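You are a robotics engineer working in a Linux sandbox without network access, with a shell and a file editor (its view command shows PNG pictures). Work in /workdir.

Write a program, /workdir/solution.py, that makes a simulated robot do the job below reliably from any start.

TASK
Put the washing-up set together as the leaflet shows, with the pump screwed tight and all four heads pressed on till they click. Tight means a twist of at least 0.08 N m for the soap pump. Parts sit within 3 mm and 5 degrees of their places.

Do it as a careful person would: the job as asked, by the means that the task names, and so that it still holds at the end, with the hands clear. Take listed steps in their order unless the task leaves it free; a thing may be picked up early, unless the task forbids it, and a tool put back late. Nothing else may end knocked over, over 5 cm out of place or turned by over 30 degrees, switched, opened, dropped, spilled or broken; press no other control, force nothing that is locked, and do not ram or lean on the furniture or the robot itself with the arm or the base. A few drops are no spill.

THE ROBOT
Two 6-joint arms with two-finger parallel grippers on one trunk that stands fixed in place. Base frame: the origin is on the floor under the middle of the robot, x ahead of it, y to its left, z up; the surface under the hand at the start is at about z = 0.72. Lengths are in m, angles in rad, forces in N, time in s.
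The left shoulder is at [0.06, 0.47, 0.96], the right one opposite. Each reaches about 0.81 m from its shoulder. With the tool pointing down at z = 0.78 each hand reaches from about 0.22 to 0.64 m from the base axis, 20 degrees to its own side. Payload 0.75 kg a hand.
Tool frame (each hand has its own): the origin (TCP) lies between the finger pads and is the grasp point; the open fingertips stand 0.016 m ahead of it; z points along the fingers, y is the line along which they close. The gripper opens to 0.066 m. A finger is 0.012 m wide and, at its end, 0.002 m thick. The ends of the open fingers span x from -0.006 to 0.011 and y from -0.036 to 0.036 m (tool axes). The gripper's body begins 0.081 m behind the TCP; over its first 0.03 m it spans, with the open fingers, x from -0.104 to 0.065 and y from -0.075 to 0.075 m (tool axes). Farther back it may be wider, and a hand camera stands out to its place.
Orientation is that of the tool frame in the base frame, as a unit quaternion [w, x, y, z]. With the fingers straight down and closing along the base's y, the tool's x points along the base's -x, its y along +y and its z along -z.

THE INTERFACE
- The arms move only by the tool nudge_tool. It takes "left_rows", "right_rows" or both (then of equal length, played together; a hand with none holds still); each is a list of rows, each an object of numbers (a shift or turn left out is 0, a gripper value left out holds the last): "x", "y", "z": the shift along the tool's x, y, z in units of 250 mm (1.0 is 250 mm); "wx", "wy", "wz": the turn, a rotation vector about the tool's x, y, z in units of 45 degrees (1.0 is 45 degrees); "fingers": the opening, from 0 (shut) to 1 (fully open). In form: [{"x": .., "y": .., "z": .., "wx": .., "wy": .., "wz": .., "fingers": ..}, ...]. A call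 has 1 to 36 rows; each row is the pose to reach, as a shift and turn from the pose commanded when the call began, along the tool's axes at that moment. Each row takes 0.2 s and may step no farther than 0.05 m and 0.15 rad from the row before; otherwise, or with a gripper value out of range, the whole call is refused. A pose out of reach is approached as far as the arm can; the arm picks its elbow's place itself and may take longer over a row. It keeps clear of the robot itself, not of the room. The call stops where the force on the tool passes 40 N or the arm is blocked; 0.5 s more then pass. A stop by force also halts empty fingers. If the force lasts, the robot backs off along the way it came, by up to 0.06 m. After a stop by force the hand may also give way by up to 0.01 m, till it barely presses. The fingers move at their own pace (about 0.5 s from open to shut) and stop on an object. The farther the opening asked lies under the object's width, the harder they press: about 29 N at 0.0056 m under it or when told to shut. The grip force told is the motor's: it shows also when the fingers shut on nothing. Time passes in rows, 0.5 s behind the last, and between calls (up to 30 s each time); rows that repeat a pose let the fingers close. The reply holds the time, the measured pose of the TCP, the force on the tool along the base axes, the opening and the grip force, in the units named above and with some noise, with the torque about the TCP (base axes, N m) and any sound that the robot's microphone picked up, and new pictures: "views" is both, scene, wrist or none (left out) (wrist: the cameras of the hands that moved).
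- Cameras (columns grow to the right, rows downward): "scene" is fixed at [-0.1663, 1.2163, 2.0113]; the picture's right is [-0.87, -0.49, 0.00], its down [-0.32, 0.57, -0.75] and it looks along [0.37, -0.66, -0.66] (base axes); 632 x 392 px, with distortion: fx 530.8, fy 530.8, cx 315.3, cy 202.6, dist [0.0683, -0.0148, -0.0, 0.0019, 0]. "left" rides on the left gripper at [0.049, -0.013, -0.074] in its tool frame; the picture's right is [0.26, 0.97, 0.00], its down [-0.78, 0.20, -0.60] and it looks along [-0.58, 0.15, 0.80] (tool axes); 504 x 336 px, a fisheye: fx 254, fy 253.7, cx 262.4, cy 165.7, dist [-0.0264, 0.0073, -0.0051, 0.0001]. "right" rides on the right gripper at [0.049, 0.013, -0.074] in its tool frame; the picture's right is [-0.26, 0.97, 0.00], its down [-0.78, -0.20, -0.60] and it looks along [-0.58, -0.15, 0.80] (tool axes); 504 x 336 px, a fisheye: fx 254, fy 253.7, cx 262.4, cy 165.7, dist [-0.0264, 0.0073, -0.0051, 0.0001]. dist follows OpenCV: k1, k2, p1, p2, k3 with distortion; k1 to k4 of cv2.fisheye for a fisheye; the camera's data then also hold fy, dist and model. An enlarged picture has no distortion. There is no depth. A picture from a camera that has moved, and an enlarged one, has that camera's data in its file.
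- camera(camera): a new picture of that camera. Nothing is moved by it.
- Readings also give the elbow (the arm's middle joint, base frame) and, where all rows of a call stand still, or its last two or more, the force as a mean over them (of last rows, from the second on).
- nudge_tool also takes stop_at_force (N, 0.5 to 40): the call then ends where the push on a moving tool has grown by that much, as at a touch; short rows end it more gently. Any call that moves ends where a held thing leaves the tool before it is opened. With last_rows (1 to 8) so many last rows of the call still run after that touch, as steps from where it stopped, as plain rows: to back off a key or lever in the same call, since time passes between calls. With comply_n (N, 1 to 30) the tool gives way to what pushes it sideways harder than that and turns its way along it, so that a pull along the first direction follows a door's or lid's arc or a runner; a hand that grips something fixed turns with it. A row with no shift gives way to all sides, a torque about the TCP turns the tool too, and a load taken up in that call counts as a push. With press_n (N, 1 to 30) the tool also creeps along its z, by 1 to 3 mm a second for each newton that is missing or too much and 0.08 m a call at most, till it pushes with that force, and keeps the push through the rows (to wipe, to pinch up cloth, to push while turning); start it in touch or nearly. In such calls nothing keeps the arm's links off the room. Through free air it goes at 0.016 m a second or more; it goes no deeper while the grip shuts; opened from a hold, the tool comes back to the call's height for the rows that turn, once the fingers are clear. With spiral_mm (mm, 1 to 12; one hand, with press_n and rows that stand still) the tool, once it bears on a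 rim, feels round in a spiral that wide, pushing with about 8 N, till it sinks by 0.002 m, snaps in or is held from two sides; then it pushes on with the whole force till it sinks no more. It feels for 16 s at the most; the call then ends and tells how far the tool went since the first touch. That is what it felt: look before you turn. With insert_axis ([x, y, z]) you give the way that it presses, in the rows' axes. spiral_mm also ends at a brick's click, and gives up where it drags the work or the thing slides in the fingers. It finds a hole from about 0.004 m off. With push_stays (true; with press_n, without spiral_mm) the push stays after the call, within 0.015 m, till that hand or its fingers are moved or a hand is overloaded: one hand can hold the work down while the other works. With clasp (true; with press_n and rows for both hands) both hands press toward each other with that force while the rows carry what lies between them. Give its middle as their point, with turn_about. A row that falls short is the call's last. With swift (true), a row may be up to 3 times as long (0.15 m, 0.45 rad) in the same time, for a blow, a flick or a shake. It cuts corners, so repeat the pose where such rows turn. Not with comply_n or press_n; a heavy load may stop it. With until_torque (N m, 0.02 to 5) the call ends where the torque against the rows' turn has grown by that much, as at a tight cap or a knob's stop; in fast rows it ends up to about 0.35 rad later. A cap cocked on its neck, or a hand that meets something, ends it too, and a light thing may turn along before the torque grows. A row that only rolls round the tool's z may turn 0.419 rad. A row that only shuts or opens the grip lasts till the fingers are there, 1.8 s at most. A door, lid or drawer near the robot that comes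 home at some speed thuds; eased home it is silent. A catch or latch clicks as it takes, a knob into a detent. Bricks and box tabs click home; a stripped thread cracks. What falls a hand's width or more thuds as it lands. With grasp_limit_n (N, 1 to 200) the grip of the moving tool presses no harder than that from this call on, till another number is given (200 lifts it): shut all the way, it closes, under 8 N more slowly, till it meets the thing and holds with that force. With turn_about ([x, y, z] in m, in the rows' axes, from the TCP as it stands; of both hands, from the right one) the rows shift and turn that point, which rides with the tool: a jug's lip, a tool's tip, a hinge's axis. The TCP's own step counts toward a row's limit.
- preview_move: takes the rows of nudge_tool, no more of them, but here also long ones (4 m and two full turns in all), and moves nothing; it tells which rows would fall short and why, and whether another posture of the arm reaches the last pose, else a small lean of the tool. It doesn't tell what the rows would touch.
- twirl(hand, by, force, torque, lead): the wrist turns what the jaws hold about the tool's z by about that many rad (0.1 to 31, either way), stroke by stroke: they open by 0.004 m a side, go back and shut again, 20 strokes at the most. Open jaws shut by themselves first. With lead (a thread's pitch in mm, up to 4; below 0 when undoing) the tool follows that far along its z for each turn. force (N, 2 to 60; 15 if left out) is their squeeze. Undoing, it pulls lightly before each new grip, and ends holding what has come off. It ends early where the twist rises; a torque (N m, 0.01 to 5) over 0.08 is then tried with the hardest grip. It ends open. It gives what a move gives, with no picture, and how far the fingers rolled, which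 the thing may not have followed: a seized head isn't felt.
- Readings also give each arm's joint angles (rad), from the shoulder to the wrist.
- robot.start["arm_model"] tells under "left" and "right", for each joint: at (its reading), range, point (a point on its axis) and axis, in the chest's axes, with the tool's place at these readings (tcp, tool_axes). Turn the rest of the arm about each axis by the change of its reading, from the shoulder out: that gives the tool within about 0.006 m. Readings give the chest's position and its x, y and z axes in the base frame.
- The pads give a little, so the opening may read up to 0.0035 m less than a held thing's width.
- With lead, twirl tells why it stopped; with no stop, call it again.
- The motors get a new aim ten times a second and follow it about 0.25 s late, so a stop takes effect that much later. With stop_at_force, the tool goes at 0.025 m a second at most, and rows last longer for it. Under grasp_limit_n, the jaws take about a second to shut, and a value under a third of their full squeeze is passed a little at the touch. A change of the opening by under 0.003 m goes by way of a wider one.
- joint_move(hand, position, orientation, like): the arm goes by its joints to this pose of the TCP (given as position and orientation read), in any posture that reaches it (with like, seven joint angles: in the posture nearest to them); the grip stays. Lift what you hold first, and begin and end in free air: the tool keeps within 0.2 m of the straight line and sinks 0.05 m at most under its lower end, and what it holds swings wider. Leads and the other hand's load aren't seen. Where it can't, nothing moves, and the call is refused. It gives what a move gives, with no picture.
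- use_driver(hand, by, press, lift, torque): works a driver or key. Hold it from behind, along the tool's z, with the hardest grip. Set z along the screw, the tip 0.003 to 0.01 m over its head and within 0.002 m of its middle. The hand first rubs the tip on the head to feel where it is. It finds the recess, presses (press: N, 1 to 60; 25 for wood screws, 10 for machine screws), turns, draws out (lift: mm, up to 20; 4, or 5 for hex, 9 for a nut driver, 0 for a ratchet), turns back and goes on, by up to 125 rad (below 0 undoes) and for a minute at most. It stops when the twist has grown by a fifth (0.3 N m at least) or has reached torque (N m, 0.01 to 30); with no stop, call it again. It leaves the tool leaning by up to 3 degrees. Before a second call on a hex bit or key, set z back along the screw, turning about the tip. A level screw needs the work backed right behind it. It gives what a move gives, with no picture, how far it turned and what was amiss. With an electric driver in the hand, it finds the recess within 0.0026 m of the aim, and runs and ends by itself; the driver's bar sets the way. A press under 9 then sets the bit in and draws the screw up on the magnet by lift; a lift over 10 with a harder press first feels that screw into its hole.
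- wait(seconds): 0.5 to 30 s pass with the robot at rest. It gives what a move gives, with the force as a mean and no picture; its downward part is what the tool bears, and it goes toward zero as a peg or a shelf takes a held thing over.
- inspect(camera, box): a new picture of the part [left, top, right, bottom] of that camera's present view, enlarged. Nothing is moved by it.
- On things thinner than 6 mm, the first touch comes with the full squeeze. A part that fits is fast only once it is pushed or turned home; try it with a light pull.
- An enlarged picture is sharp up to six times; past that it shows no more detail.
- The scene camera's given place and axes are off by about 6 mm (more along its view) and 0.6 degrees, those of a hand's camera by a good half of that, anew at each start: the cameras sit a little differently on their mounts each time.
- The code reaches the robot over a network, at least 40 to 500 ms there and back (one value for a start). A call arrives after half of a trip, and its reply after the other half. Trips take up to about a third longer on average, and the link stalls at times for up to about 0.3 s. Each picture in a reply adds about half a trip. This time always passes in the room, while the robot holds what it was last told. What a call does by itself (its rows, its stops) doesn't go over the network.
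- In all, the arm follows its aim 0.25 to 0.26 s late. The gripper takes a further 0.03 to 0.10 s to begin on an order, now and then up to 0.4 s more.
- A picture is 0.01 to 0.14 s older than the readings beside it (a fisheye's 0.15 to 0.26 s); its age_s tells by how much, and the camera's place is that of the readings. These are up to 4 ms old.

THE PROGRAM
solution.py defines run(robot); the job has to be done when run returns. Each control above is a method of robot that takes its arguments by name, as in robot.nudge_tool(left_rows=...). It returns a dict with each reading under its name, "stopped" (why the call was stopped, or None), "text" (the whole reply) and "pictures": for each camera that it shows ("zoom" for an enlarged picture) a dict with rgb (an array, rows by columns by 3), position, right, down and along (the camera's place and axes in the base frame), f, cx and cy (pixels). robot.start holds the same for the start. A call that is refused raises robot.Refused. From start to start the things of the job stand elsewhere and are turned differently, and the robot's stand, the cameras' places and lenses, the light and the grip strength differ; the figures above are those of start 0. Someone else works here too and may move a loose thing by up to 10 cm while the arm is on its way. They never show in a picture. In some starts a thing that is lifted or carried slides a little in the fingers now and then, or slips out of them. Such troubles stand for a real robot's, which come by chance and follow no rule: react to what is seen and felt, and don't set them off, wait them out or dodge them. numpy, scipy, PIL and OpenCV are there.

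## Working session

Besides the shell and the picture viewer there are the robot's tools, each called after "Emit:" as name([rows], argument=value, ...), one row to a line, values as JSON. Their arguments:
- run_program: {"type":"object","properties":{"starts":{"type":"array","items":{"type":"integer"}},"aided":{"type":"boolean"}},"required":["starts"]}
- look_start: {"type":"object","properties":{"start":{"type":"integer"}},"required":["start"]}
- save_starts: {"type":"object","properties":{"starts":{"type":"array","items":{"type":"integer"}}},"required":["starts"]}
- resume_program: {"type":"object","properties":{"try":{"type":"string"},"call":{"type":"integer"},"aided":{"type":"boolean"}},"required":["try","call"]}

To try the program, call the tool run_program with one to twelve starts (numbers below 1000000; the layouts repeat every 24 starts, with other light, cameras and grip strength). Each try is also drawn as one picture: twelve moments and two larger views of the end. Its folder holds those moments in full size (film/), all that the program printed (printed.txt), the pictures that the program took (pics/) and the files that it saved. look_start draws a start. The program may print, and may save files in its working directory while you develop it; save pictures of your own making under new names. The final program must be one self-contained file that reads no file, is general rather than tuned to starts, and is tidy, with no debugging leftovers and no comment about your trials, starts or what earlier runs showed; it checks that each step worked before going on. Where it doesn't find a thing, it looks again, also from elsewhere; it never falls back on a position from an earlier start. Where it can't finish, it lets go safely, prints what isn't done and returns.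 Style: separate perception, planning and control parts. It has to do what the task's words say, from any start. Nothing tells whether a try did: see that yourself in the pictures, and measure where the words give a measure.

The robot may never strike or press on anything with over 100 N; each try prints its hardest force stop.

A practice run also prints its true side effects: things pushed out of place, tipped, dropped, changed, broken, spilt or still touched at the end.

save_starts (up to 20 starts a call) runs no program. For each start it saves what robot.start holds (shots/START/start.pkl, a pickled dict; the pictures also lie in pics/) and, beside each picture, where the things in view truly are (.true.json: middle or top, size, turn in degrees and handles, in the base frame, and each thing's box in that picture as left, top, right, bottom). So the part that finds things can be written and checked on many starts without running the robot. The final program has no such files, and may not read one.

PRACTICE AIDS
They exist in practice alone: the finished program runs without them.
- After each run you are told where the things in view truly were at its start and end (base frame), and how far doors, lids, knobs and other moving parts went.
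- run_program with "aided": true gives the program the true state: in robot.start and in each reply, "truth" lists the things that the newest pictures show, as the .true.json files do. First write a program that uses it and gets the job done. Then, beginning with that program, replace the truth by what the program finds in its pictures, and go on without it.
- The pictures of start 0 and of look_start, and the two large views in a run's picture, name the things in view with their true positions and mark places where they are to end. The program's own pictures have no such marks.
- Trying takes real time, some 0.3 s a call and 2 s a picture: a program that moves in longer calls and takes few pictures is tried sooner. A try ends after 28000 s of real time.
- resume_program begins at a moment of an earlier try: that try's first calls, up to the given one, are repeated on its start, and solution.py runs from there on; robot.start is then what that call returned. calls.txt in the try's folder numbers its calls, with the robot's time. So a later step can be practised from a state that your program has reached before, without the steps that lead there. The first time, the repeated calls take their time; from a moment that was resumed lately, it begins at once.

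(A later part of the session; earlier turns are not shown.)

```bash
cd /workdir && ls . src dev && wc -l src/*.py && cat build.sh rep.py && cat src/a_geometry.py src/b_shape.py
```

```text
.:
build.sh
dev
pics
rep.py
runs
shots
show.py
solution.py
src
start0
tmp

dev:
d0.py
d1.py
d2.py
d3.py
d4.py
d5.py
d6.py
d7.py
e1.py
e2.py
e3.py
e4.py
e5.py
e6.py
fake.py
fitdim.py
harness.py
k1.py
lib0.py
m1.py
m2.py
m3.py
m4.py
m5.py
m6.py
m7.py
m8.py
m9.py
n1.py
n2.py
off.py
p1.py
x0.py
x1.py
x2.py
x3.py
x4.py
x5.py

src:
a_geometry.py
b_shape.py
c_parts.py
d_arm.py
e_belief.py
f_vision.py
g_world.py
h_finding.py
i_routes.py
j_grasps.py
k_motion.py
  122 src/a_geometry.py
  126 src/b_shape.py
  206 src/c_parts.py
   83 src/d_arm.py
   97 src/e_belief.py
  260 src/f_vision.py
  163 src/g_world.py
  165 src/h_finding.py
  189 src/i_routes.py
  218 src/j_grasps.py
  136 src/k_motion.py
 1765 total
#!/bin/bash
# build.sh [experiment file]: with an argument, a logged development build
cd /workdir
if [ -z "$1" ]; then cat src/*.py > solution.py; else cat src/*.py | sed 's/^def run(robot)/def main(robot)/' | cat - dev/harness.py "$@" > solution.py; fi
python -c "import solution" && wc -l solution.py
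def rep(f,*pairs):
    import glob
    p=glob.glob(f'/workdir/src/{f}_*.py')[0] if len(f)==1 else '/workdir/'+f;s=open(p).read()
    for a,b in zip(pairs[::2],pairs[1::2]):
        assert s.count(a)==1,(p,s.count(a),a);s=s.replace(a,b)
    open(p,'w').write(s)
def cut(f,a,b,new):
    "replace from marker a up to (not including) marker b; b None = to the end"
    import glob
    p=glob.glob(f'/workdir/src/{f}_*.py')[0] if len(f)==1 else '/workdir/'+f;s=open(p).read()
    assert s.count(a)==1,(p,s.count(a),a);i=s.index(a);j=len(s) if b is None else s.index(b,i+1)
    open(p,'w').write(s[:i]+new+s[j:])
"""Assemble the washing-up set with two arms.

The file has five parts: geometry, models, perception, planning and control.
Poses are 4 x 4 matrices in the base frame; twists are (shift, rotation vector).
"""
import itertools
from dataclasses import dataclass
from functools import cached_property, lru_cache

import cv2
import numpy as np
from scipy.spatial import cKDTree
from scipy.spatial.transform import Rotation

# ======================================================================================
# Geometry
# ======================================================================================

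MM = 0.001
DEG = np.pi / 180
UP = np.array([0.0, 0.0, 1.0])
norm = np.linalg.norm


def unit(v):
    v = np.asarray(v, float)
    return v / np.maximum(norm(v, axis=-1, keepdims=True), 1e-15)


def rot(vector):
    return Rotation.from_rotvec(vector).as_matrix()


def rot_vector(matrix):
    return Rotation.from_matrix(matrix).as_rotvec()


def axis_rot(axis, angle):
    """Rotation about a coordinate axis; an array of angles gives a stack of matrices."""
    angle = np.asarray(angle, float)
    i, j = (axis + 1) % 3, (axis + 2) % 3
    matrix = np.zeros(angle.shape + (3, 3))
    matrix[..., axis, axis] = 1
    matrix[..., i, i] = matrix[..., j, j] = np.cos(angle)
    matrix[..., j, i] = np.sin(angle)
    matrix[..., i, j] = -matrix[..., j, i]
    return matrix


def rot_x(angle):
    return axis_rot(0, angle)


def rot_y(angle):
    return axis_rot(1, angle)


def rot_z(angle):
    return axis_rot(2, angle)


def rot_between(a, b):
    """The least rotation that takes direction a to direction b."""
    a, b = unit(a), unit(b)
    axis = np.cross(a, b)
    if norm(axis) < 1e-9:
        axis = np.cross(a, np.eye(3)[np.argmin(np.abs(a))])
    return rot(unit(axis) * angle_between(a, b))


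def angle_between(a, b):
    return np.arccos(np.clip(np.sum(unit(a) * unit(b), axis=-1), -1, 1))


def wrap(angle, period=2 * np.pi):
    return (angle + period / 2) % period - period / 2


def pose(rotation=np.eye(3), place=(0, 0, 0)):
    rotation, place = np.asarray(rotation, float), np.asarray(place, float)
    matrix = np.zeros(np.broadcast_shapes(rotation.shape[:-2], place.shape[:-1]) + (4, 4))
    matrix[..., :3, :3], matrix[..., :3, 3], matrix[..., 3, 3] = rotation, place, 1
    return matrix


def shift(x=0.0, y=0.0, z=0.0):
    return pose(place=(x, y, z))


def inverse(p):
    back = np.swapaxes(p[..., :3, :3], -1, -2)
    return pose(back, -(back @ p[..., :3, 3:])[..., 0])


def apply(p, points):
    return np.asarray(points) @ p[:3, :3].T + p[:3, 3]


def moved(p, twist):
    """The pose shifted, and turned about its own origin, along the base axes."""
    return pose(rot(twist[3:]) @ p[:3, :3], p[:3, 3] + twist[:3])


def twist_between(a, b):
    return np.r_[b[:3, 3] - a[:3, 3], rot_vector(b[:3, :3] @ a[:3, :3].T)]


def yaw_of(p):
    return np.arctan2(p[1, 0], p[0, 0])


def skew(v):
    return np.array([[0, -v[2], v[1]], [v[2], 0, -v[0]], [-v[1], v[0], 0]])


def carry_twist(origin, to):
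    """Matrix that restates a twist about one point as a twist about another."""
    matrix = np.eye(6)
    matrix[:3, 3:] = -skew(np.asarray(to) - origin)
    return matrix


# ======================================================================================
# Models: the shapes of the parts and of the hands
# ======================================================================================

def ring(z, half_x, half_y=None, radius=None, centre=(0, 0), steps=8):
    """A level rounded rectangle (a circle if only half_x is given); measures in mm."""
    half_y = half_x if half_y is None else half_y
    radius = half_x - 0.002 if radius is None else radius
    points = []
    for quarter, (sx, sy) in enumerate(((1, 1), (-1, 1), (-1, -1), (1, -1))):
        for a in (quarter + np.linspace(0, 1, steps + 1)) * np.pi / 2:
            points.append((centre[0] + sx * (half_x - radius) + radius * np.cos(a),
                           centre[1] + sy * (half_y - radius) + radius * np.sin(a), z))
    return np.array(points) * MM


def frame(z, x0, x1, y0, y1):
    """A level rectangle; measures in mm."""
    return np.array([(x1, y1, z), (x0, y1, z), (x0, y0, z), (x1, y0, z)]) * MM


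def turned(*profile, centre=(0, 0)):
    """Rings of a turned piece from (radius, height) pairs; a word sets the colour."""
    return [p if isinstance(p, str) else ring(p[1], p[0], centre=centre) for p in profile]


def block(colour, x0, x1, y0, y1, z0, z1):
    return [colour, frame(z0, x0, x1, y0, y1), frame(z1, x0, x1, y0, y1)]


class Shape:
    """A surface skinned over rings, with the edges that a camera can see on it.

    Each piece is a list of rings, with colour names between them, closed at both ends.
    """

    CREASE = np.cos(40 * DEG)

    def __init__(self, *pieces, spacing=2 * MM):
        quads, colours, edges = [], [], []
        for piece in pieces:
            self._skin(piece, quads, colours, edges)
        self.quads, self.colours = np.array(quads), np.array(colours)
        cross = np.cross(self.quads[:, 2] - self.quads[:, 0], self.quads[:, 3] - self.quads[:, 1])
        self.normals, self.areas = unit(cross), norm(cross, axis=1) / 2
        self._sample_edges(edges, spacing)
        real = self.areas > 1e-10
        self.quads, self.colours = self.quads[real], self.colours[real]
        self.normals, self.areas = self.normals[real], self.areas[real]
        self.corners = np.unique(self.quads.reshape(-1, 3).round(6), axis=0)
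        self.middle = (self.corners.min(axis=0) + self.corners.max(axis=0)) / 2
        self.radius = norm(self.corners - self.middle, axis=1).max()

    @staticmethod
    def _skin(piece, quads, colours, edges):
        rings, bands = [], []
        for item in piece:
            if isinstance(item, str):
                colour = item
            else:
                rings.append(item)
                bands.append(colour)
        rings = np.array(rings)
        rings = rings[:, norm(rings - np.roll(rings, -1, axis=1), axis=2).max(axis=0) > 1e-5]
        ends = np.broadcast_to(rings[[0, -1]].mean(axis=1, keepdims=True), (2,) + rings.shape[1:])
        rings = np.concatenate([ends[:1], rings, ends[1:]])
        count = rings.shape[1]
        for level, band in enumerate(bands + [colour]):
            low, high = rings[level], rings[level + 1]
            for k in range(count):
                here, after = len(quads), (k + 1) % count
                quads.append((low[k], low[after], high[after], high[k]))
                colours.append(band)
                edges.append((low[after], high[after], here, here - k + after))
                if level:
                    edges.append((low[k], low[after], here, here - count))

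    def _sample_edges(self, edges, spacing):
        start, end, one, other = map(np.array, zip(*edges))
        length = norm(end - start, axis=1)
        bend = np.sum(self.normals[one] * self.normals[other], axis=1)
        marked = (bend < self.CREASE) | (self.colours[one] != self.colours[other])
        keep = np.flatnonzero((length > 5e-5) & (marked | (np.abs(bend) < 0.9999)))
        counts = np.maximum(1, np.round(length[keep] / spacing + 0.01)).astype(int)
        index = np.repeat(keep, counts)
        along = np.concatenate([(np.arange(n) + 0.5) / n for n in counts])[:, None]
        self.edge_points = start[index] * (1 - along) + end[index] * along
        self.edge_steps = (end - start)[index] / np.repeat(counts, counts)[:, None]
        self.edge_normals = np.stack([self.normals[one[index]], self.normals[other[index]]])
        self.edge_colours = np.stack([self.colours[one[index]], self.colours[other[index]]])
        self.edge_marked = marked[index]
        self.edge_sharp = ~np.isin(self.edge_colours, ("bristle", "cut")).any(axis=0)

    def edges_facing(self, eye):
        """Indices of the edge points on outlines and creases as seen from eye."""
        front = np.sum(self.edge_normals * (eye - self.edge_points), axis=2) > 0
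        return np.flatnonzero((front[0] != front[1]) | (self.edge_marked & front[0]))

    def hides(self, eye, points, slack=0.4 * MM):
        """Which of the points lie behind this surface as seen from eye."""
        hidden = np.zeros(len(points), bool)
        rays = points - eye
        near = norm(np.cross(unit(rays), self.middle - eye), axis=1) < self.radius
        if not near.any():
            return hidden
        height = np.sum(self.normals * (eye - self.quads[:, 0]), axis=1)
        front = height > 0
        quads = (self.quads[front] - eye).astype(np.float32)
        rays = rays[near].astype(np.float32)
        inside = rays @ self.normals[front].T.astype(np.float32) < -(height[front] + slack)
        for k in range(4):
            side = np.cross(quads[:, k], quads[:, (k + 1) % 4] - quads[:, k])
            inside &= rays @ side.T <= 0
        hidden[near] = inside.any(axis=1)
        return hidden

    def scatter(self, count):
        """Points spread over the surface, with their normals and colours."""
        share = (np.arange(count) + 0.5) / count * self.areas.sum()
        index = np.searchsorted(np.cumsum(self.areas), share)
        s, t = ((np.arange(count)[:, None] * [0.7548776662, 0.5698402910]) % 1).T[..., None]
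        q = self.quads[index]
        points = (q[:, 0] * (1 - s) + q[:, 1] * s) * (1 - t) + (q[:, 3] * (1 - s) + q[:, 2] * s) * t
        return points, self.normals[index], self.colours[index]
```

```bash
cd /workdir && cat src/c_parts.py src/d_arm.py
```

```text
TABLE = 0.72
BOARD_THICKNESS = 9 * MM
SOCKETS = {"teal": (-65, 45), "orange": (0, 45), "purple": (65, 45)}
SLOTS = (-11, 28)
TABLE_BACK, TABLE_HALF_WIDTH = 0.33, 0.6        # from midway between the boards, as is the leaflet
LEAFLET_FOOT, LEAFLET_HALF_WIDTH, LEAFLET_SLOPE = 0.132, 0.215, 1.6
BASE_FRONT, BASE_TOP = 0.19, 0.835              # the robot's own base
LOOKS = {                                       # warmth, tint, brightness, roughness: means and deviations
    "table": ((0.24, -0.07, 0.1, -4.7), (0.13, 0.03, 0.18, 0.6)),
    "beech": ((0.31, -0.01, 0.0, -4.4), (0.17, 0.04, 0.33, 0.8)),
    "walnut": ((0.19, 0.04, 0.0, -4.3), (0.18, 0.03, 0.20, 0.6)),
    "stone": ((-0.14, -0.04, 0.0, -4.2), (0.08, 0.03, 0.36, 0.8)),
    "white": ((0.02, -0.04, 0.1, -4.0), (0.11, 0.04, 0.32, 0.8)),
    "black": ((0.04, -0.03, -0.7, -3.1), (0.18, 0.04, 0.45, 0.7)),
    "chrome": ((0.07, -0.03, 0.0, -2.9), (0.13, 0.035, 0.40, 0.6)),
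    "tube": ((-0.06, -0.03, 0.5, -3.6), (0.08, 0.03, 0.28, 1.0)),
    "bristle": ((0.13, -0.06, -0.1, -2.7), (0.13, 0.045, 0.37, 0.35)),
    "wood": ((0.63, -0.09, 0.0, -3.3), (0.12, 0.04, 0.40, 0.8)),
    "blue": ((-0.56, -0.23, 0.0, -3.9), (0.14, 0.05, 0.40, 0.8)),
    "green": ((0.03, -0.55, -0.3, -3.5), (0.12, 0.15, 0.35, 0.8)),
    "mint": ((-0.03, -0.25, 0.1, -4.0), (0.16, 0.06, 0.40, 0.9)),
    "pink": ((0.13, 0.38, 0.1, -4.0), (0.14, 0.06, 0.40, 0.8)),
    "yellow": ((0.61, -0.33, 0.2, -3.8), (0.15, 0.05, 0.40, 0.8)),
    "teal": ((-0.26, -0.48, -0.1, -3.1), (0.17, 0.15, 0.40, 0.7)),
    "orange": ((0.88, 0.00, -0.1, -3.0), (0.26, 0.08, 0.40, 0.7)),
    "purple": ((-0.10, 0.39, -0.1, -3.1), (0.14, 0.15, 0.40, 0.7)),
}
GROUND = {"table": 4, "beech": 1, "walnut": 1}


def rounded_box(colour, half_x, half_y, radius, height, fillet):
    insets = ((0, fillet), (0.3 * fillet, 0.3 * fillet), (fillet, 0))
    insets += tuple((height - z, d) for z, d in reversed(insets))
    return [colour] + [ring(z, half_x - d, half_y - d, radius - d + 0.01, steps=3) for z, d in insets]


def stand_shape():
    slab = ["stone", ring(2.5, 100, 70, 14.3), ring(20, 99.9, 69.9, 14.3),
            ring(20, 68.85, 30.9, 0.01, (0, -27)), ring(11.9, 68.85, 30.9, 0.01, (0, -27))]
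    return Shape(slab, *[turned("stone", (13.45, 20), (13.55, 55.3), (10.8, 55.3), (10.4, 20), centre=at)
                         for at in SOCKETS.values()])


def holder_shape():
    box = ["white"] + [ring(z, 68 - d, 30 - d, 4 - d, steps=4)
                       for z, d in ((0, 0), (61.6, 0), (61.6, 2.5), (2.5, 2.5))]
    ribs = [block("white", *sorted((x + a * 2, x + a * 3.6)), *sorted((b * 27.5, b * 25.3)), 2.5, 61)
            for x in SLOTS for a in (-1, 1) for b in (-1, 1)]
    return Shape(box, *ribs)


def divider_shape():
    return Shape(["green"] + [frame(z, -w, w, -1.5, 1.5) for z, w in ((0, 26.4), (59, 26.4), (59, 12.8), (78, 11))])


def dispenser_shape():
    neck = [ring(z, r, steps=3) for r, z in ((11.9, 88), (11.9, 101), (8.2, 101), (8.2, 70))]
    return Shape(rounded_box("mint", 23.9, 23.9, 8.4, 88, 2.4) + neck)


def pump_shape():
    return Shape(turned("tube", (3, 0), (3, 89), "chrome", (12.9, 89), (12.9, 76), (15.3, 76),
                        (15.3, 92.2), (14.2, 93.3), (3.4, 93.3), (3.4, 115)))


def pump_head_shape():
    return Shape(turned("black", (10.1, 0), (10.1, 11), (11, 12), (11, 19), (10, 20)),
                 block("black", -3.7, 3.7, -31.8, -10.3, 14, 20), spacing=1 * MM)


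def handle_shape(colour):
    return Shape(turned("wood", (9, 0), (9, 78), colour, (9, 100), (4.9, 100), (4.9, 110), (3.9, 111)))


def head_shape(colour, *top):
    return Shape(turned(colour, (5.2, 12), (5.2, 1.5), (7, 0), (12, 0), (12, 20), *top))


def board_shape(colour, *fittings):
    return Shape([colour, ring(0, 140, 130, 15), ring(9, 140, 130, 15)], *fittings, spacing=4 * MM)


@dataclass
class Pinch:
    """A place to pinch a part at; measures in mm and degrees."""
    height: float
    width: float
    angles: tuple                   # from where the fingers may come: 0 is from the top, 180 from below
    turn: float = 0                 # of the closing line, from the part's y
    x: float = 0
    y: float = 0
    cost: float = 0
    firm: bool = True               # good enough for fitting the part


@dataclass(eq=False)
class Part:
    """A thing on the table. Its frame has the origin under its foot and z upward."""
    name: str
    shape: Shape
    fold: int                       # it looks the same this often in a turn about z; 0 if round
    rests: tuple = ((0, 0),)        # the (tilt, spin) in degrees that it can lie in
    pinches: tuple = ()
    reversible: bool = False        # it looks the same upside down

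    @cached_property
    def symmetries(self):
        turns = rot_z(np.linspace(0, 2 * np.pi, self.fold or 24, endpoint=False))
        return pose(np.concatenate([turns, turns @ rot_x(np.pi)]) if self.reversible else turns,
                    self.shape.middle * UP) @ shift(z=-self.shape.middle[2])

    @cached_property
    def cloud(self):
        return self.shape.scatter(int(self.shape.areas.sum() / (1.4 * MM) ** 2))[0]

    @cached_property
    def spots(self):
        return self.shape.scatter(400)

    @cached_property
    def telling_colours(self):
        return set(self.shape.colours) - {"wood", "tube"}

    @cached_property
    def mark(self):
        """The middle of what has a telling colour."""
        points, _, colours = self.spots
        return points[np.isin(colours, list(self.telling_colours))].mean(axis=0)

    def resting(self, rest, yaw, spot, floor=TABLE):
        """The pose in which it lies on the floor with its mark over the spot."""
        rotation = rot_z(yaw) @ rot_x(rest[0] * DEG) @ rot_z(rest[1] * DEG)
        place = np.r_[spot[:2] - (rotation @ self.mark)[:2], floor - (self.shape.corners @ rotation[2]).min()]
        return pose(rotation, place)


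def sponge_block(colour):
    pinches = [Pinch(z, width, angles, turn, cost=cost) for width, turn in ((46, 0), (29, 90))
               for z, angles, cost in ((72, (0, 130), 0), (55, (0, 180), 0.1))]
    return Part(f"{colour} block", Shape(rounded_box(colour, 14.4, 22.9, 3, 85, 2.4)), 2,
                ((0, 0), (90, 90), (90, 0)), pinches, reversible=True)


STAND = Part("stand", stand_shape(), 1, pinches=[Pinch(38, 27, (0, 60), turn, y=45) for turn in range(0, 360, 15)])
HOLDER = Part("holder", holder_shape(), 1, ((0, 0), (90, 0), (90, 180), (180, 0)), [
    Pinch(46, 60, (-70, 70)), *[Pinch(48, 2.5, (-40, 40), 90, x, cost=1, firm=False) for x in (-66.7, 66.7)]])
DIVIDERS = [Part(f"divider {n}", divider_shape(), 2, ((0, 0), (90, 0)), [
    Pinch(67, 3, (0, 90)), Pinch(45, 3, (0, 180), cost=0.3), Pinch(25, 3, (60, 180), cost=0.3)]) for n in (1, 2)]
DISPENSER = Part("dispenser", dispenser_shape(), 4, ((0, 0), (90, 0)), [
    Pinch(73, 48, (0, 110)), Pinch(45, 48, (0, 180), cost=0.1), Pinch(28, 48, (50, 180), cost=0.2)])
PUMP = Part("pump", pump_shape(), 0, ((90, 0), (80, 0)), [
    Pinch(83, 31, (0, 150)), Pinch(62, 6, (80, 150), cost=0.3, firm=False), Pinch(104, 7, (0, 100), cost=0.4)])
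PUMP_HEAD = Part("pump head", pump_head_shape(), 1, ((0, 0), (30, 0), (180, 0), (90, 77), (90, -77)), [
    Pinch(12, 21.5, (-180, 170), turn, cost=abs(turn - 90) / 150) for turn in (50, 70, 90, 110, 130)])
BLOCKS = {colour: sponge_block(colour) for colour in ("blue", "pink")}
HANDLES = {colour: Part(f"{colour} handle", handle_shape(colour), 0, ((0, 0), (90, 0)), [
    Pinch(86, 18, (0, 120)), Pinch(55, 18, (0, 180), cost=0.2)]) for colour in SOCKETS}
COLLAR = Pinch(10, 24, (90, 180), cost=0.2)
HEADS = {
    "teal": Part("teal head", head_shape("teal", (2, 20), (2, 25), "bristle", (17.6, 25), (17.6, 67), (2.2, 67),
                                         "teal", (2.2, 70)),
                 0, ((0, 0), (90, 0), (180, 0)), [Pinch(38, 36, (0, 180)), Pinch(54, 36, (0, 180), cost=0.2), COLLAR]),
    "orange": Part("orange head", head_shape("orange", (20, 25), (20, 31), "bristle", (23, 51)),
                   0, ((0, 0), (180, 0), (85, 0)), [Pinch(30, 42, (0, 180)), COLLAR]),
    "purple": Part("purple head", head_shape("purple", "yellow", (14, 20), (19, 24), (19, 58), (17.9, 62),
                                             (15, 64.9), (11, 66)),
                   0, ((0, 0), (90, 0), (180, 0)), [Pinch(36, 38, (0, 180)), Pinch(50, 38, (0, 180), cost=0.2), COLLAR]),
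}
BEECH = Part("beech board", board_shape(
    "beech", *[block("beech", x + a, x + a + 6, -120, -20, 9, 20.5) for x in (-105, -45) for a in (-8.1, 2.1)],
    turned("beech", (10.9, 9), (10.9, 59), (3.7, 59), (3.7, 9), centre=(100, -95))), 1)
WALNUT = Part("walnut board", board_shape(
    "walnut", *[turned("walnut", (14.8, 9), (14.8, 34), (10.6, 34), (10.6, 9), centre=(95, y)) for y in (-80, 0, 80)]), 1)
LOOSE = [DISPENSER, *BLOCKS.values(), *DIVIDERS, HOLDER, HANDLES["teal"], HANDLES["purple"], HEADS["purple"],
         HANDLES["orange"], HEADS["teal"], HEADS["orange"], PUMP_HEAD, PUMP]       # the easiest to tell apart first
THINGS = [STAND, WALNUT, BEECH, *LOOSE]


@dataclass(eq=False)
class Seat:
    """Where a part belongs on another; measures in mm and degrees."""
    part: Part
    on: Part
    place: tuple
    depth: float                    # the last stretch of its way, on which it is guided
    play: tuple                     # how far off it may come in, along its x and y
    turn: float = 0
    joint: str = "loose"            # or "click" or "screw"


def handle_seats(colours=("teal", "orange", "purple")):
    return ([Seat(HANDLES[c], STAND, (*SOCKETS[c], 20), 35, (1.5, 1.5)) for c in colours]
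            + [Seat(HEADS[c], HANDLES[c], (0, 0, 100), 11, (1.5, 1.5), joint="click") for c in colours])


LEAFLET = [
    Seat(HOLDER, STAND, (0, -27, 12), 8, (0.9, 0.9)),
    *[Seat(divider, HOLDER, (x, 0, 2.5), 59, (1, 0.5), 90) for divider, x in zip(DIVIDERS, SLOTS)],
    Seat(DISPENSER, HOLDER, (-39, 0, 2.5), 78, (2.5, 2.5)),
    Seat(PUMP, DISPENSER, (0, 0, 12), 89, (1, 1), joint="screw"),
    Seat(PUMP_HEAD, PUMP, (0, 0, 105), 10, (0.8, 0.8), joint="click"),
    Seat(BLOCKS["blue"], HOLDER, (47.5, 0, 2.5), 78, (2.5, 2.5)),
    Seat(BLOCKS["pink"], HOLDER, (8.5, 0, 2.5), 88, (2.5, 2.5)),
    *handle_seats()]


FULL_OPENING = 66 * MM
PINCH_POINT = np.array([3.0, 0, 12]) * MM      # where the fingertips bear on a part, in the tool frame
FINGER_SECTIONS = (                            # z, x from, x to, inner y, outer y
    (-68, -17, 19, 7, 24), (-54, -22, 24, 6.3, 24.5), (-44, -22, 28, 5.4, 24.5), (-33, -18.5, 19, 4.4, 22.5),
    (-22, -14.75, 15.95, 3.4, 18.1), (16, -1.75, 8.3, 0, 1.35))


def finger_rings(sign, gap=0):
    return [frame(z, x0, x1, *sorted((sign * (inner + gap / 2), sign * (outer + gap / 2))))
            for z, x0, x1, inner, outer in FINGER_SECTIONS]


FINGERS = {sign: Shape(["finger"] + finger_rings(sign)) for sign in (-1, 1)}
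OPEN_FINGERTIPS = Shape(*[["cut", rings[-2], "finger", rings[-1]]
                          for rings in (finger_rings(sign, FULL_OPENING / MM) for sign in (-1, 1))], spacing=1 * MM)


class ArmModel:
    """The nominal build of one arm: its joints, its hand and its camera."""

    UPPER_ARM = np.array([0.06, 0.0, 0.3])
    FOREARM = 0.3
    HAND = 0.1997
    LOW = np.array([-2.0, -1.7, 0.38, -2.7, 0.2, -2.95])
    HIGH = np.array([2.4, 1.2, 3.0, 2.7, 2.15, 2.95])
    STIFFNESS = np.array([200, 260, 230, 100, 90, 30])      # N m per rad
    PARKED = np.array([0.2, -0.15, 1.6, 0.0, 1.5, 0.0])

    def __init__(self, side, sign, camera_turn):
        self.side, self.sign = side, sign
        self.shoulder = np.array([0.06, -0.47 * sign, 0.96])
        self.mount = pose(rot(camera_turn), np.array([48.6, 12.85 * sign, -74.0]) * MM)
        self.tool, self.camera = f"{side} tool", f"{side} camera"
        self.body = Shape(block("hand", -14, 20, -75, 75, -92, -68), block("hand", -32, 32, -30, 30, -215, -92),
                          block("hand", 20, 66, 13 * sign - 11, 13 * sign + 11, -96, -76),
                          block("hand", -105, -32, -24, 24, -135, -80))
        self.body_points = self.body.scatter(170)[0]

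    def steps(self, joints):
        """Each link's pose in the link before it, and the tool's in the last link."""
        q, s = np.moveaxis(np.asarray(joints), -1, 0), self.sign
        return [pose(rot_z(s * q[0])), pose(rot_y(q[1])) @ shift(*self.UPPER_ARM),
                pose(rot_y(q[2])) @ shift(z=self.FOREARM), pose(rot_z(s * q[3])), pose(rot_y(q[4])),
                pose(rot_z(s * q[5])) @ shift(z=self.HAND)]

    def forward(self, joints):
        tool = shift(*self.shoulder)
        for step in self.steps(joints):
            tool = tool @ step
        return tool

    def jacobian(self, joints, point=np.zeros(3)):
        """How a point that rides with the tool moves with each joint."""
        tools = self.forward(joints + 1e-5 * np.eye(7, 6)) @ shift(*point)
        return (tools[:6, :3, 3] - tools[6, :3, 3]).T / 1e-5

    def solve(self, tool):
        """Joint angles for tool poses; a pose too far away gives a straight elbow."""
        wrist = tool[..., :3, 3] - self.HAND * tool[..., :3, 2] - self.shoulder
        upper, crook = norm(self.UPPER_ARM), np.arctan2(self.UPPER_ARM[0], self.UPPER_ARM[2])
        heading = np.arctan2(wrist[..., 1], wrist[..., 0])
        cosine = (np.sum(wrist ** 2, axis=-1) - upper ** 2 - self.FOREARM ** 2) / (2 * upper * self.FOREARM)
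        bend = np.arccos(np.clip(cosine, -1, 1))
        lean = (np.arctan2(norm(wrist[..., :2], axis=-1), wrist[..., 2])
                - np.arctan2(self.FOREARM * np.sin(bend), upper + self.FOREARM * np.cos(bend)))
        m = np.swapaxes(rot_z(heading) @ rot_y(lean + bend), -1, -2) @ tool[..., :3, :3]
        return np.stack([self.sign * heading, lean - crook, bend + crook,
                         self.sign * np.arctan2(m[..., 1, 2], m[..., 0, 2]), np.arccos(np.clip(m[..., 2, 2], -1, 1)),
                         self.sign * np.arctan2(m[..., 2, 1], -m[..., 2, 0])], axis=-1)

    def ease(self, joints):
        """How far the nearest joint stays from its limit; negative out of reach."""
        return np.minimum(joints - self.LOW, self.HIGH - joints).min(axis=-1)

    def hand_shapes(self, tool, opening):
        return [(FINGERS[s], tool @ shift(y=s * opening / 2)) for s in (-1, 1)] + [(self.body, tool)]


ARMS = {"left": ArmModel("left", -1, (-0.544, -0.419, 1.264)),
        "right": ArmModel("right", 1, (-0.4476, -0.5824, 1.759))}
OTHER = {"left": "right", "right": "left"}
```

```bash
cd /workdir && cat src/e_belief.py src/f_vision.py
```

```text
# ======================================================================================
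# Perception: what is where, and how sure that is
# ======================================================================================

def spread(millimetres, degrees):
    """Covariance of a twist from its deviations (one for all axes or one for each)."""
    return np.diag(np.r_[np.ones(3) * millimetres * MM, np.ones(3) * degrees * DEG] ** 2)


def both(rotation):
    return np.kron(np.eye(2), rotation)


@dataclass
class Node:
    parent: str
    local: np.ndarray       # the estimated pose in the parent
    onward: np.ndarray      # a known pose that follows it, such as a joint's turn
    span: slice


class Belief:
    """A Kalman filter over a tree of poses: links, cameras and things."""

    def __init__(self):
        self.nodes = {}
        self.covariance = np.zeros((0, 0))

    def place(self, name, parent, local, covariance):
        """Add a pose, or start it afresh."""
        size = len(self.covariance)
        span = self.nodes[name].span if name in self.nodes else slice(size, size + 6)
        if span.start == size:
            self.covariance = np.pad(self.covariance, (0, 6))
        self.nodes[name] = Node(parent, local, np.eye(4), span)
        self.covariance[span], self.covariance[:, span] = 0, 0
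        self.covariance[span, span] = covariance

    def pose(self, name):
        if name is None:
            return np.eye(4)
        node = self.nodes[name]
        return self.pose(node.parent) @ node.local @ node.onward

    def _jacobian(self, name, about):
        jacobian = np.zeros((6, len(self.covariance)))
        while name is not None:
            node = self.nodes[name]
            above = self.pose(node.parent)
            jacobian[:, node.span] = carry_twist(apply(above, node.local[:3, 3]), about) @ both(above[:3, :3])
            name = node.parent
        return jacobian

    def _relative(self, name, other):
        about = self.pose(name)[:3, 3]
        return self._jacobian(name, about) - self._jacobian(other, about)

    def doubt(self, name, other):
        """Covariance of one pose as seen from another, along the base axes."""
        jacobian = self._relative(name, other)
        return jacobian @ self.covariance @ jacobian.T

    def measure(self, name, other, twist, information):
        """Take in that, seen from the other, a pose lies off its estimate by the twist."""
        jacobian = self._relative(name, other)
        shared = self.covariance @ jacobian.T
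        gain = shared @ np.linalg.solve(np.eye(6) + information @ jacobian @ shared, information)
        self.covariance -= gain @ shared.T
        self.covariance = (self.covariance + self.covariance.T) / 2
        change = gain @ twist
        for node in self.nodes.values():
            node.local = moved(node.local, change[node.span])

    def attach(self, name, parent):
        """From now on the pose rides with another parent."""
        node, above = self.nodes[name], self.pose(parent)
        change = np.eye(len(self.covariance))
        change[node.span] = both(above[:3, :3].T) @ self._relative(name, parent)
        node.local, node.parent = inverse(above) @ self.pose(name), parent
        self.covariance = change @ self.covariance @ change.T

    def loosen(self, name, covariance, about=None):
        """The pose may have moved by so much, along the axes of a frame and about its origin."""
        node, origin = self.nodes[name], self.pose(name)[:3, 3]
        about = shift(*origin) if about is None else about
        into = both(self.pose(node.parent)[:3, :3].T) @ carry_twist(about[:3, 3], origin) @ both(about[:3, :3])
        self.covariance[node.span, node.span] += into @ covariance @ into.T

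    def fade(self, name, kept, covariance):
        """Keep only a share of what is known about a small error that changes with posture."""
        node = self.nodes[name]
        node.local = moved(np.eye(4), kept * twist_between(np.eye(4), node.local))
        self.covariance[node.span] *= kept
        self.covariance[:, node.span] *= kept
        self.covariance[node.span, node.span] += (1 - kept ** 2) * covariance


def camera_pose(picture):
    axes = np.array([picture["right"], picture["down"], picture["along"]]).T
    return pose(Rotation.from_matrix(axes).as_matrix(), picture["position"])


def blur(image, sigma):
    return cv2.GaussianBlur(image, (0, 0), sigma)


def sample(image, pixels, shrunk=1):
    """The values at an array of pixel places, in an image shrunk so many times; zero outside it."""
    flat = ((pixels.reshape(-1, pixels.shape[-2], 2) + 0.5) / shrunk - 0.5).astype(np.float32)
    values = cv2.remap(image, np.clip(flat, -2, 9999), None, cv2.INTER_LINEAR)
    return values.reshape(pixels.shape[:-1] + image.shape[2:])


def shrink(image, times):
    return image if times == 1 else cv2.resize(image, None, fx=1 / times, fy=1 / times, interpolation=cv2.INTER_AREA)


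class View:
    """One enlarged picture, free of distortion, and where it was taken from."""

    CONTRAST = 0.025
    OPPONENTS = np.array([[1 / 3, 1 / 3, 1 / 3], [1.2, -1.2, 0], [0.5, 0.5, -1]], np.float32)
    HUES = np.array([[0.58, 0.23, -0.81], [0.81, -1.39, 0.58], [1 / 3, 1 / 3, 1 / 3]], np.float32)

    def __init__(self, picture, at, hands):
        self.rgb, self.focal = np.asarray(picture["rgb"]), picture["f"]
        self.centre = np.array([picture["cx"], picture["cy"]])
        self.size = np.array(self.rgb.shape[1::-1])
        self.pose, self.hands = at, hands
        self._maps = {}

    @property
    def eye(self):
        return self.pose[:3, 3]

    def project(self, points):
        """Pixel places and depths of points in the base frame."""
        local = (points - self.eye) @ self.pose[:3, :3]
        depth = np.maximum(local[..., 2:], 1e-4)
        return local[..., :2] / depth * self.focal + self.centre, depth

    def ray(self, pixels):
        slope = (np.asarray(pixels) - self.centre) / self.focal
        return unit(slope @ self.pose[:3, :2].T + self.pose[:3, 2])

    def frames(self, points):
        pixels = self.project(points)[0]
        return np.all((pixels > 3) & (pixels < self.size - 4), axis=-1)

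    def shows(self, points, blockers):
        """Which points lie in the picture with neither a hand nor a blocker before them."""
        seen = self.frames(points)
        seen[seen] = in_sight(self.eye, points[seen], self.hands + blockers)
        return seen

    @cached_property
    def edges(self):
        """Colour gradients in double-angle form, and their energy, relative to the brightness."""
        image = blur(self.rgb.astype(np.float32), 0.9)
        light = blur(image.mean(axis=2), 6) + 0.25 * image.mean() + 1
        channels = cv2.transform(image, self.OPPONENTS)
        gx, gy = (cv2.Sobel(channels, -1, *order, scale=1 / 8) for order in ((1, 0), (0, 1)))
        xx, yy, xy = (np.einsum("ijk,ijk->ij", a, b) / light ** 2 for a, b in ((gx, gx), (gy, gy), (gx, gy)))
        return np.dstack([xx - yy, 2 * xy, xx + yy]).astype(np.float32)

    def edges_at(self, pixels, width):
        """Edge directions smeared over so many pixels; a lone edge peaks near one."""
        shrunk = width / 1.5
        if width not in self._maps:
            directions = shrink(self.edges[..., :2] / (self.edges[..., 2:] + self.CONTRAST ** 2), shrunk)
            self._maps[width] = blur(directions, 1.5) * np.float32(np.hypot(1, shrunk))
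        return sample(self._maps[width], pixels, shrunk)

    @cached_property
    def looks(self):
        """Warmth, tint, brightness against the surroundings and roughness, at a third of the size."""
        logs = np.log(shrink(self.rgb.astype(np.float32), 3) + 4)
        warmth, tint, light = cv2.split(cv2.transform(logs, self.HUES))
        xx, xy, energy = cv2.split(blur(shrink(self.edges, 3), 1))
        return np.dstack([warmth, tint, light - blur(light, 14), np.log(np.maximum(energy - np.hypot(xx, xy), 1e-8)) / 2])

    def _density(self, colour):
        mean, deviation = np.array(LOOKS[colour], np.float32)
        return (1 + np.sum(((self.looks - mean) / deviation) ** 2, axis=2) / 8) ** -6 / deviation.prod()

    def likeness(self, colour):
        """For each pixel the chance that it shows this colour rather than the table or a board."""
        if colour not in self._maps:
            ground = sum(weight * self._density(wood) for wood, weight in GROUND.items() if wood != colour) + 15
            self._maps[colour] = 1 - ground / (ground + self._density(colour))
        return self._maps[colour]

    def uncovered(self, shapes):
        """A map that is one where none of the shapes shows, at a third of the size."""
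        mask = np.ones(self.looks.shape[:2], np.float32)
        for shape, at in shapes:
            pixels, depth = self.project(apply(at, shape.corners))
            pixels = pixels[depth[:, 0] > 10 * MM]
            if len(pixels) > 2:
                cv2.fillConvexPoly(mask, cv2.convexHull((pixels / 3).astype(np.int32)), 0)
        return cv2.erode(mask, np.ones((3, 3)))

    def free_memory(self):
        self._maps.clear()
        vars(self).pop("edges", None)


def in_sight(eye, points, blockers):
    seen = np.ones(len(points), bool)
    for shape, at in blockers:
        back = inverse(at)
        seen[seen] = ~shape.hides(apply(back, eye), apply(back, points[seen]))
    return seen


def doubled(normals):
    return np.stack([normals[:, 0] ** 2 - normals[:, 1] ** 2, 2 * normals[:, 0] * normals[:, 1]], axis=1)


class Outline:
    """The edges of a shape that one view shows when the shape is at about a given pose."""

    def __init__(self, view, shape, at, blockers, most=2000):
        self.view = view
        index = shape.edges_facing(apply(inverse(at), view.eye))
        index = index[shape.edge_sharp[index]]
        stride = 1 + len(index) // most
        index = index[::stride]
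        self.index = index[view.shows(apply(at, shape.edge_points[index]), [(shape, at)] + blockers)]
        self.points, self.steps = shape.edge_points[self.index], shape.edge_steps[self.index] * stride
        self.put(at)

    def put(self, at):
        """Project the edges at this pose, and work out how their pixels move with it."""
        view, points = self.view, apply(at, self.points)
        self.pixels, depth = view.project(points)
        along = view.project(points + self.steps @ at[:3, :3].T)[0] - self.pixels
        self.lengths, self.normals = norm(along, axis=1), unit(along)[:, ::-1] * [1, -1]
        slide = (view.focal * view.pose[:3, :2].T
                 - (self.pixels - view.centre)[..., None] * view.pose[:3, 2]) / depth[..., None]
        self.flow = np.concatenate([slide, np.cross((points - at[:3, 3])[:, None], slide)], axis=2)
        self.scale = view.focal / np.median(depth) if len(depth) else 1.0

    def score(self, twists, width, count=120):
        """How well the smeared edges of the picture agree after each of many small twists."""
        share = (np.arange(count) + 0.5) / count * self.lengths.sum()
        some = np.searchsorted(np.cumsum(self.lengths), share)
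        pixels = self.pixels[some] + (twists @ self.flow[some].reshape(-1, 6).T).reshape(len(twists), -1, 2)
        found = self.view.edges_at(pixels, width)
        return np.clip(np.einsum("ijk,jk->ij", found, doubled(self.normals[some])), -0.2, 1).mean(axis=1)

    def match(self, reach):
        """For each edge point the way along its normal to an edge of the picture, and a weight."""
        reach = int(max(reach, 0.8 * MM * self.scale))
        offsets = np.arange(-reach - 1, reach + 2.0)
        found = sample(self.view.edges, self.pixels[:, None] + self.normals[:, None] * offsets[:, None])
        strength = np.sqrt(np.maximum(np.einsum("ijk,ik->ij", found[..., :2], doubled(self.normals)), 0))
        before, here, after = strength[:, :-2], strength[:, 1:-1], strength[:, 2:]
        peak = (here > before) & (here >= after)
        way = offsets[1:-1] + np.where(peak, (before - after) / np.minimum(2 * (before - 2 * here + after), -1e-9), 0)
        weight = peak * here ** 2 / (here ** 2 + View.CONTRAST ** 2) * np.exp(-2 * (way / reach) ** 2)
        best = np.arange(len(way)), weight.argmax(axis=1)
        return way[best], weight[best]


@dataclass
class Fit:
    pose: np.ndarray
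    quality: float = 0.0                # the share of the expected edges that the pictures show
    twist: np.ndarray = None            # from the guess to where the pictures alone put it
    information: np.ndarray = None
    surprise: float = 0.0               # squared distance from the guess, in deviations


class Matcher:
    """Fits a shape to one or more views, starting from a guess with a covariance."""

    INDEPENDENT = 14        # an outline counts as no more than this many measurements

    def __init__(self, views, shape, guess, covariance, blockers=()):
        self.views, self.shape, self.blockers = views, shape, list(blockers)
        self.guess, self.covariance = guess, covariance + spread(0.02, 0.01)
        self.stiffness = np.linalg.inv(self.covariance)
        self.random = np.random.default_rng(0)

    def outlines(self, at):
        found = (Outline(view, self.shape, at, self.blockers) for view in self.views)
        return [outline for outline in found if outline.lengths.sum() > 25]

    def fit(self):
        outlines = self.outlines(self.guess)
        if not outlines:
            return Fit(self.guess)
        fits = [self.refine(moved(self.guess, twist)) for twist in self._search(outlines)]
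        return max(fits, key=lambda fit: fit.quality - 0.003 * fit.surprise)

    def _draw(self, covariance, count):
        return self.random.standard_normal((count, 6)) @ np.linalg.cholesky(covariance).T

    def _search(self, outlines):
        """A few distinct promising twists, from a swarm that narrows as the edges sharpen."""
        flow = np.concatenate([outline.flow for outline in outlines]).reshape(-1, 6)
        metric = flow.T @ flow / len(flow)
        unsure = np.sqrt(np.trace(metric @ self.covariance))
        swarm = np.vstack([np.zeros(6), self._draw(2 * self.covariance, 800)])
        for width in [w for w in (12, 6, 6, 3) if w < unsure / 1.5] + [3, 1.5, 1.5]:
            score = np.mean([outline.score(swarm, width) for outline in outlines], axis=0)
            score -= 0.003 * np.sum(swarm @ self.stiffness * swarm, axis=1)
            leaders = self._distinct(swarm[np.argsort(-score)[:200]], metric, width, 12)
            step = np.linalg.inv(3 * self.stiffness + metric / (0.6 * width) ** 2)
            swarm = np.repeat(leaders, 50, axis=0)
            swarm = np.vstack([leaders, swarm + self._draw(step, len(swarm))])
        return self._distinct(np.vstack([leaders[:1], np.zeros(6), leaders]), metric, 3, 3)

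    @staticmethod
    def _distinct(twists, metric, apart, count):
        chosen = []
        while len(twists) and len(chosen) < count:
            chosen.append(twists[0])
            away = twists - twists[0]
            twists = twists[np.sum(away @ metric * away, axis=1) > apart ** 2]
        return np.array(chosen)

    def refine(self, at):
        for reaches in ((7, 5, 5), (4, 3, 3)):
            outlines = self.outlines(at)
            if not outlines:
                return Fit(self.guess)
            for reach in reaches:
                information, pull, quality = self._equations(outlines, at, reach)
                away = twist_between(self.guess, at)
                at = moved(at, np.linalg.solve(information + self.stiffness, pull - self.stiffness @ away))
        twist = away + np.linalg.solve(information + 1e-4 * self.stiffness, pull)
        away = twist_between(self.guess, at)
        return Fit(at, quality, twist, self._tempered(information, at), away @ self.stiffness @ away)

    def _equations(self, outlines, at, reach):
        information, pull, found, expected = np.zeros((6, 6)), np.zeros(6), 0.0, 0.0
        for outline in outlines:
            outline.put(at)
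            way, weight = outline.match(reach)
            weight, length = weight * outline.lengths, outline.lengths.sum()
            found, expected = found + weight.sum(), expected + length
            variance = 0.4 ** 2 + (0.15 * MM * outline.scale) ** 2
            weight *= min(1 / 20, self.INDEPENDENT / length) / variance
            rows = np.einsum("ij,ijk->ik", outline.normals, outline.flow)
            information += rows.T @ (rows * weight[:, None])
            pull += rows.T @ (weight * way)
        return information, pull, found / expected

    def _tempered(self, information, at):
        """Apparent size tells little about distance, as the model's size is a little off."""
        sight = apply(at, self.shape.middle) - self.views[0].eye
        along = np.r_[sight * 0.3 * MM / self.shape.radius, np.zeros(3)]
        return np.linalg.solve(np.eye(6) + information @ np.outer(along, along), information)
```

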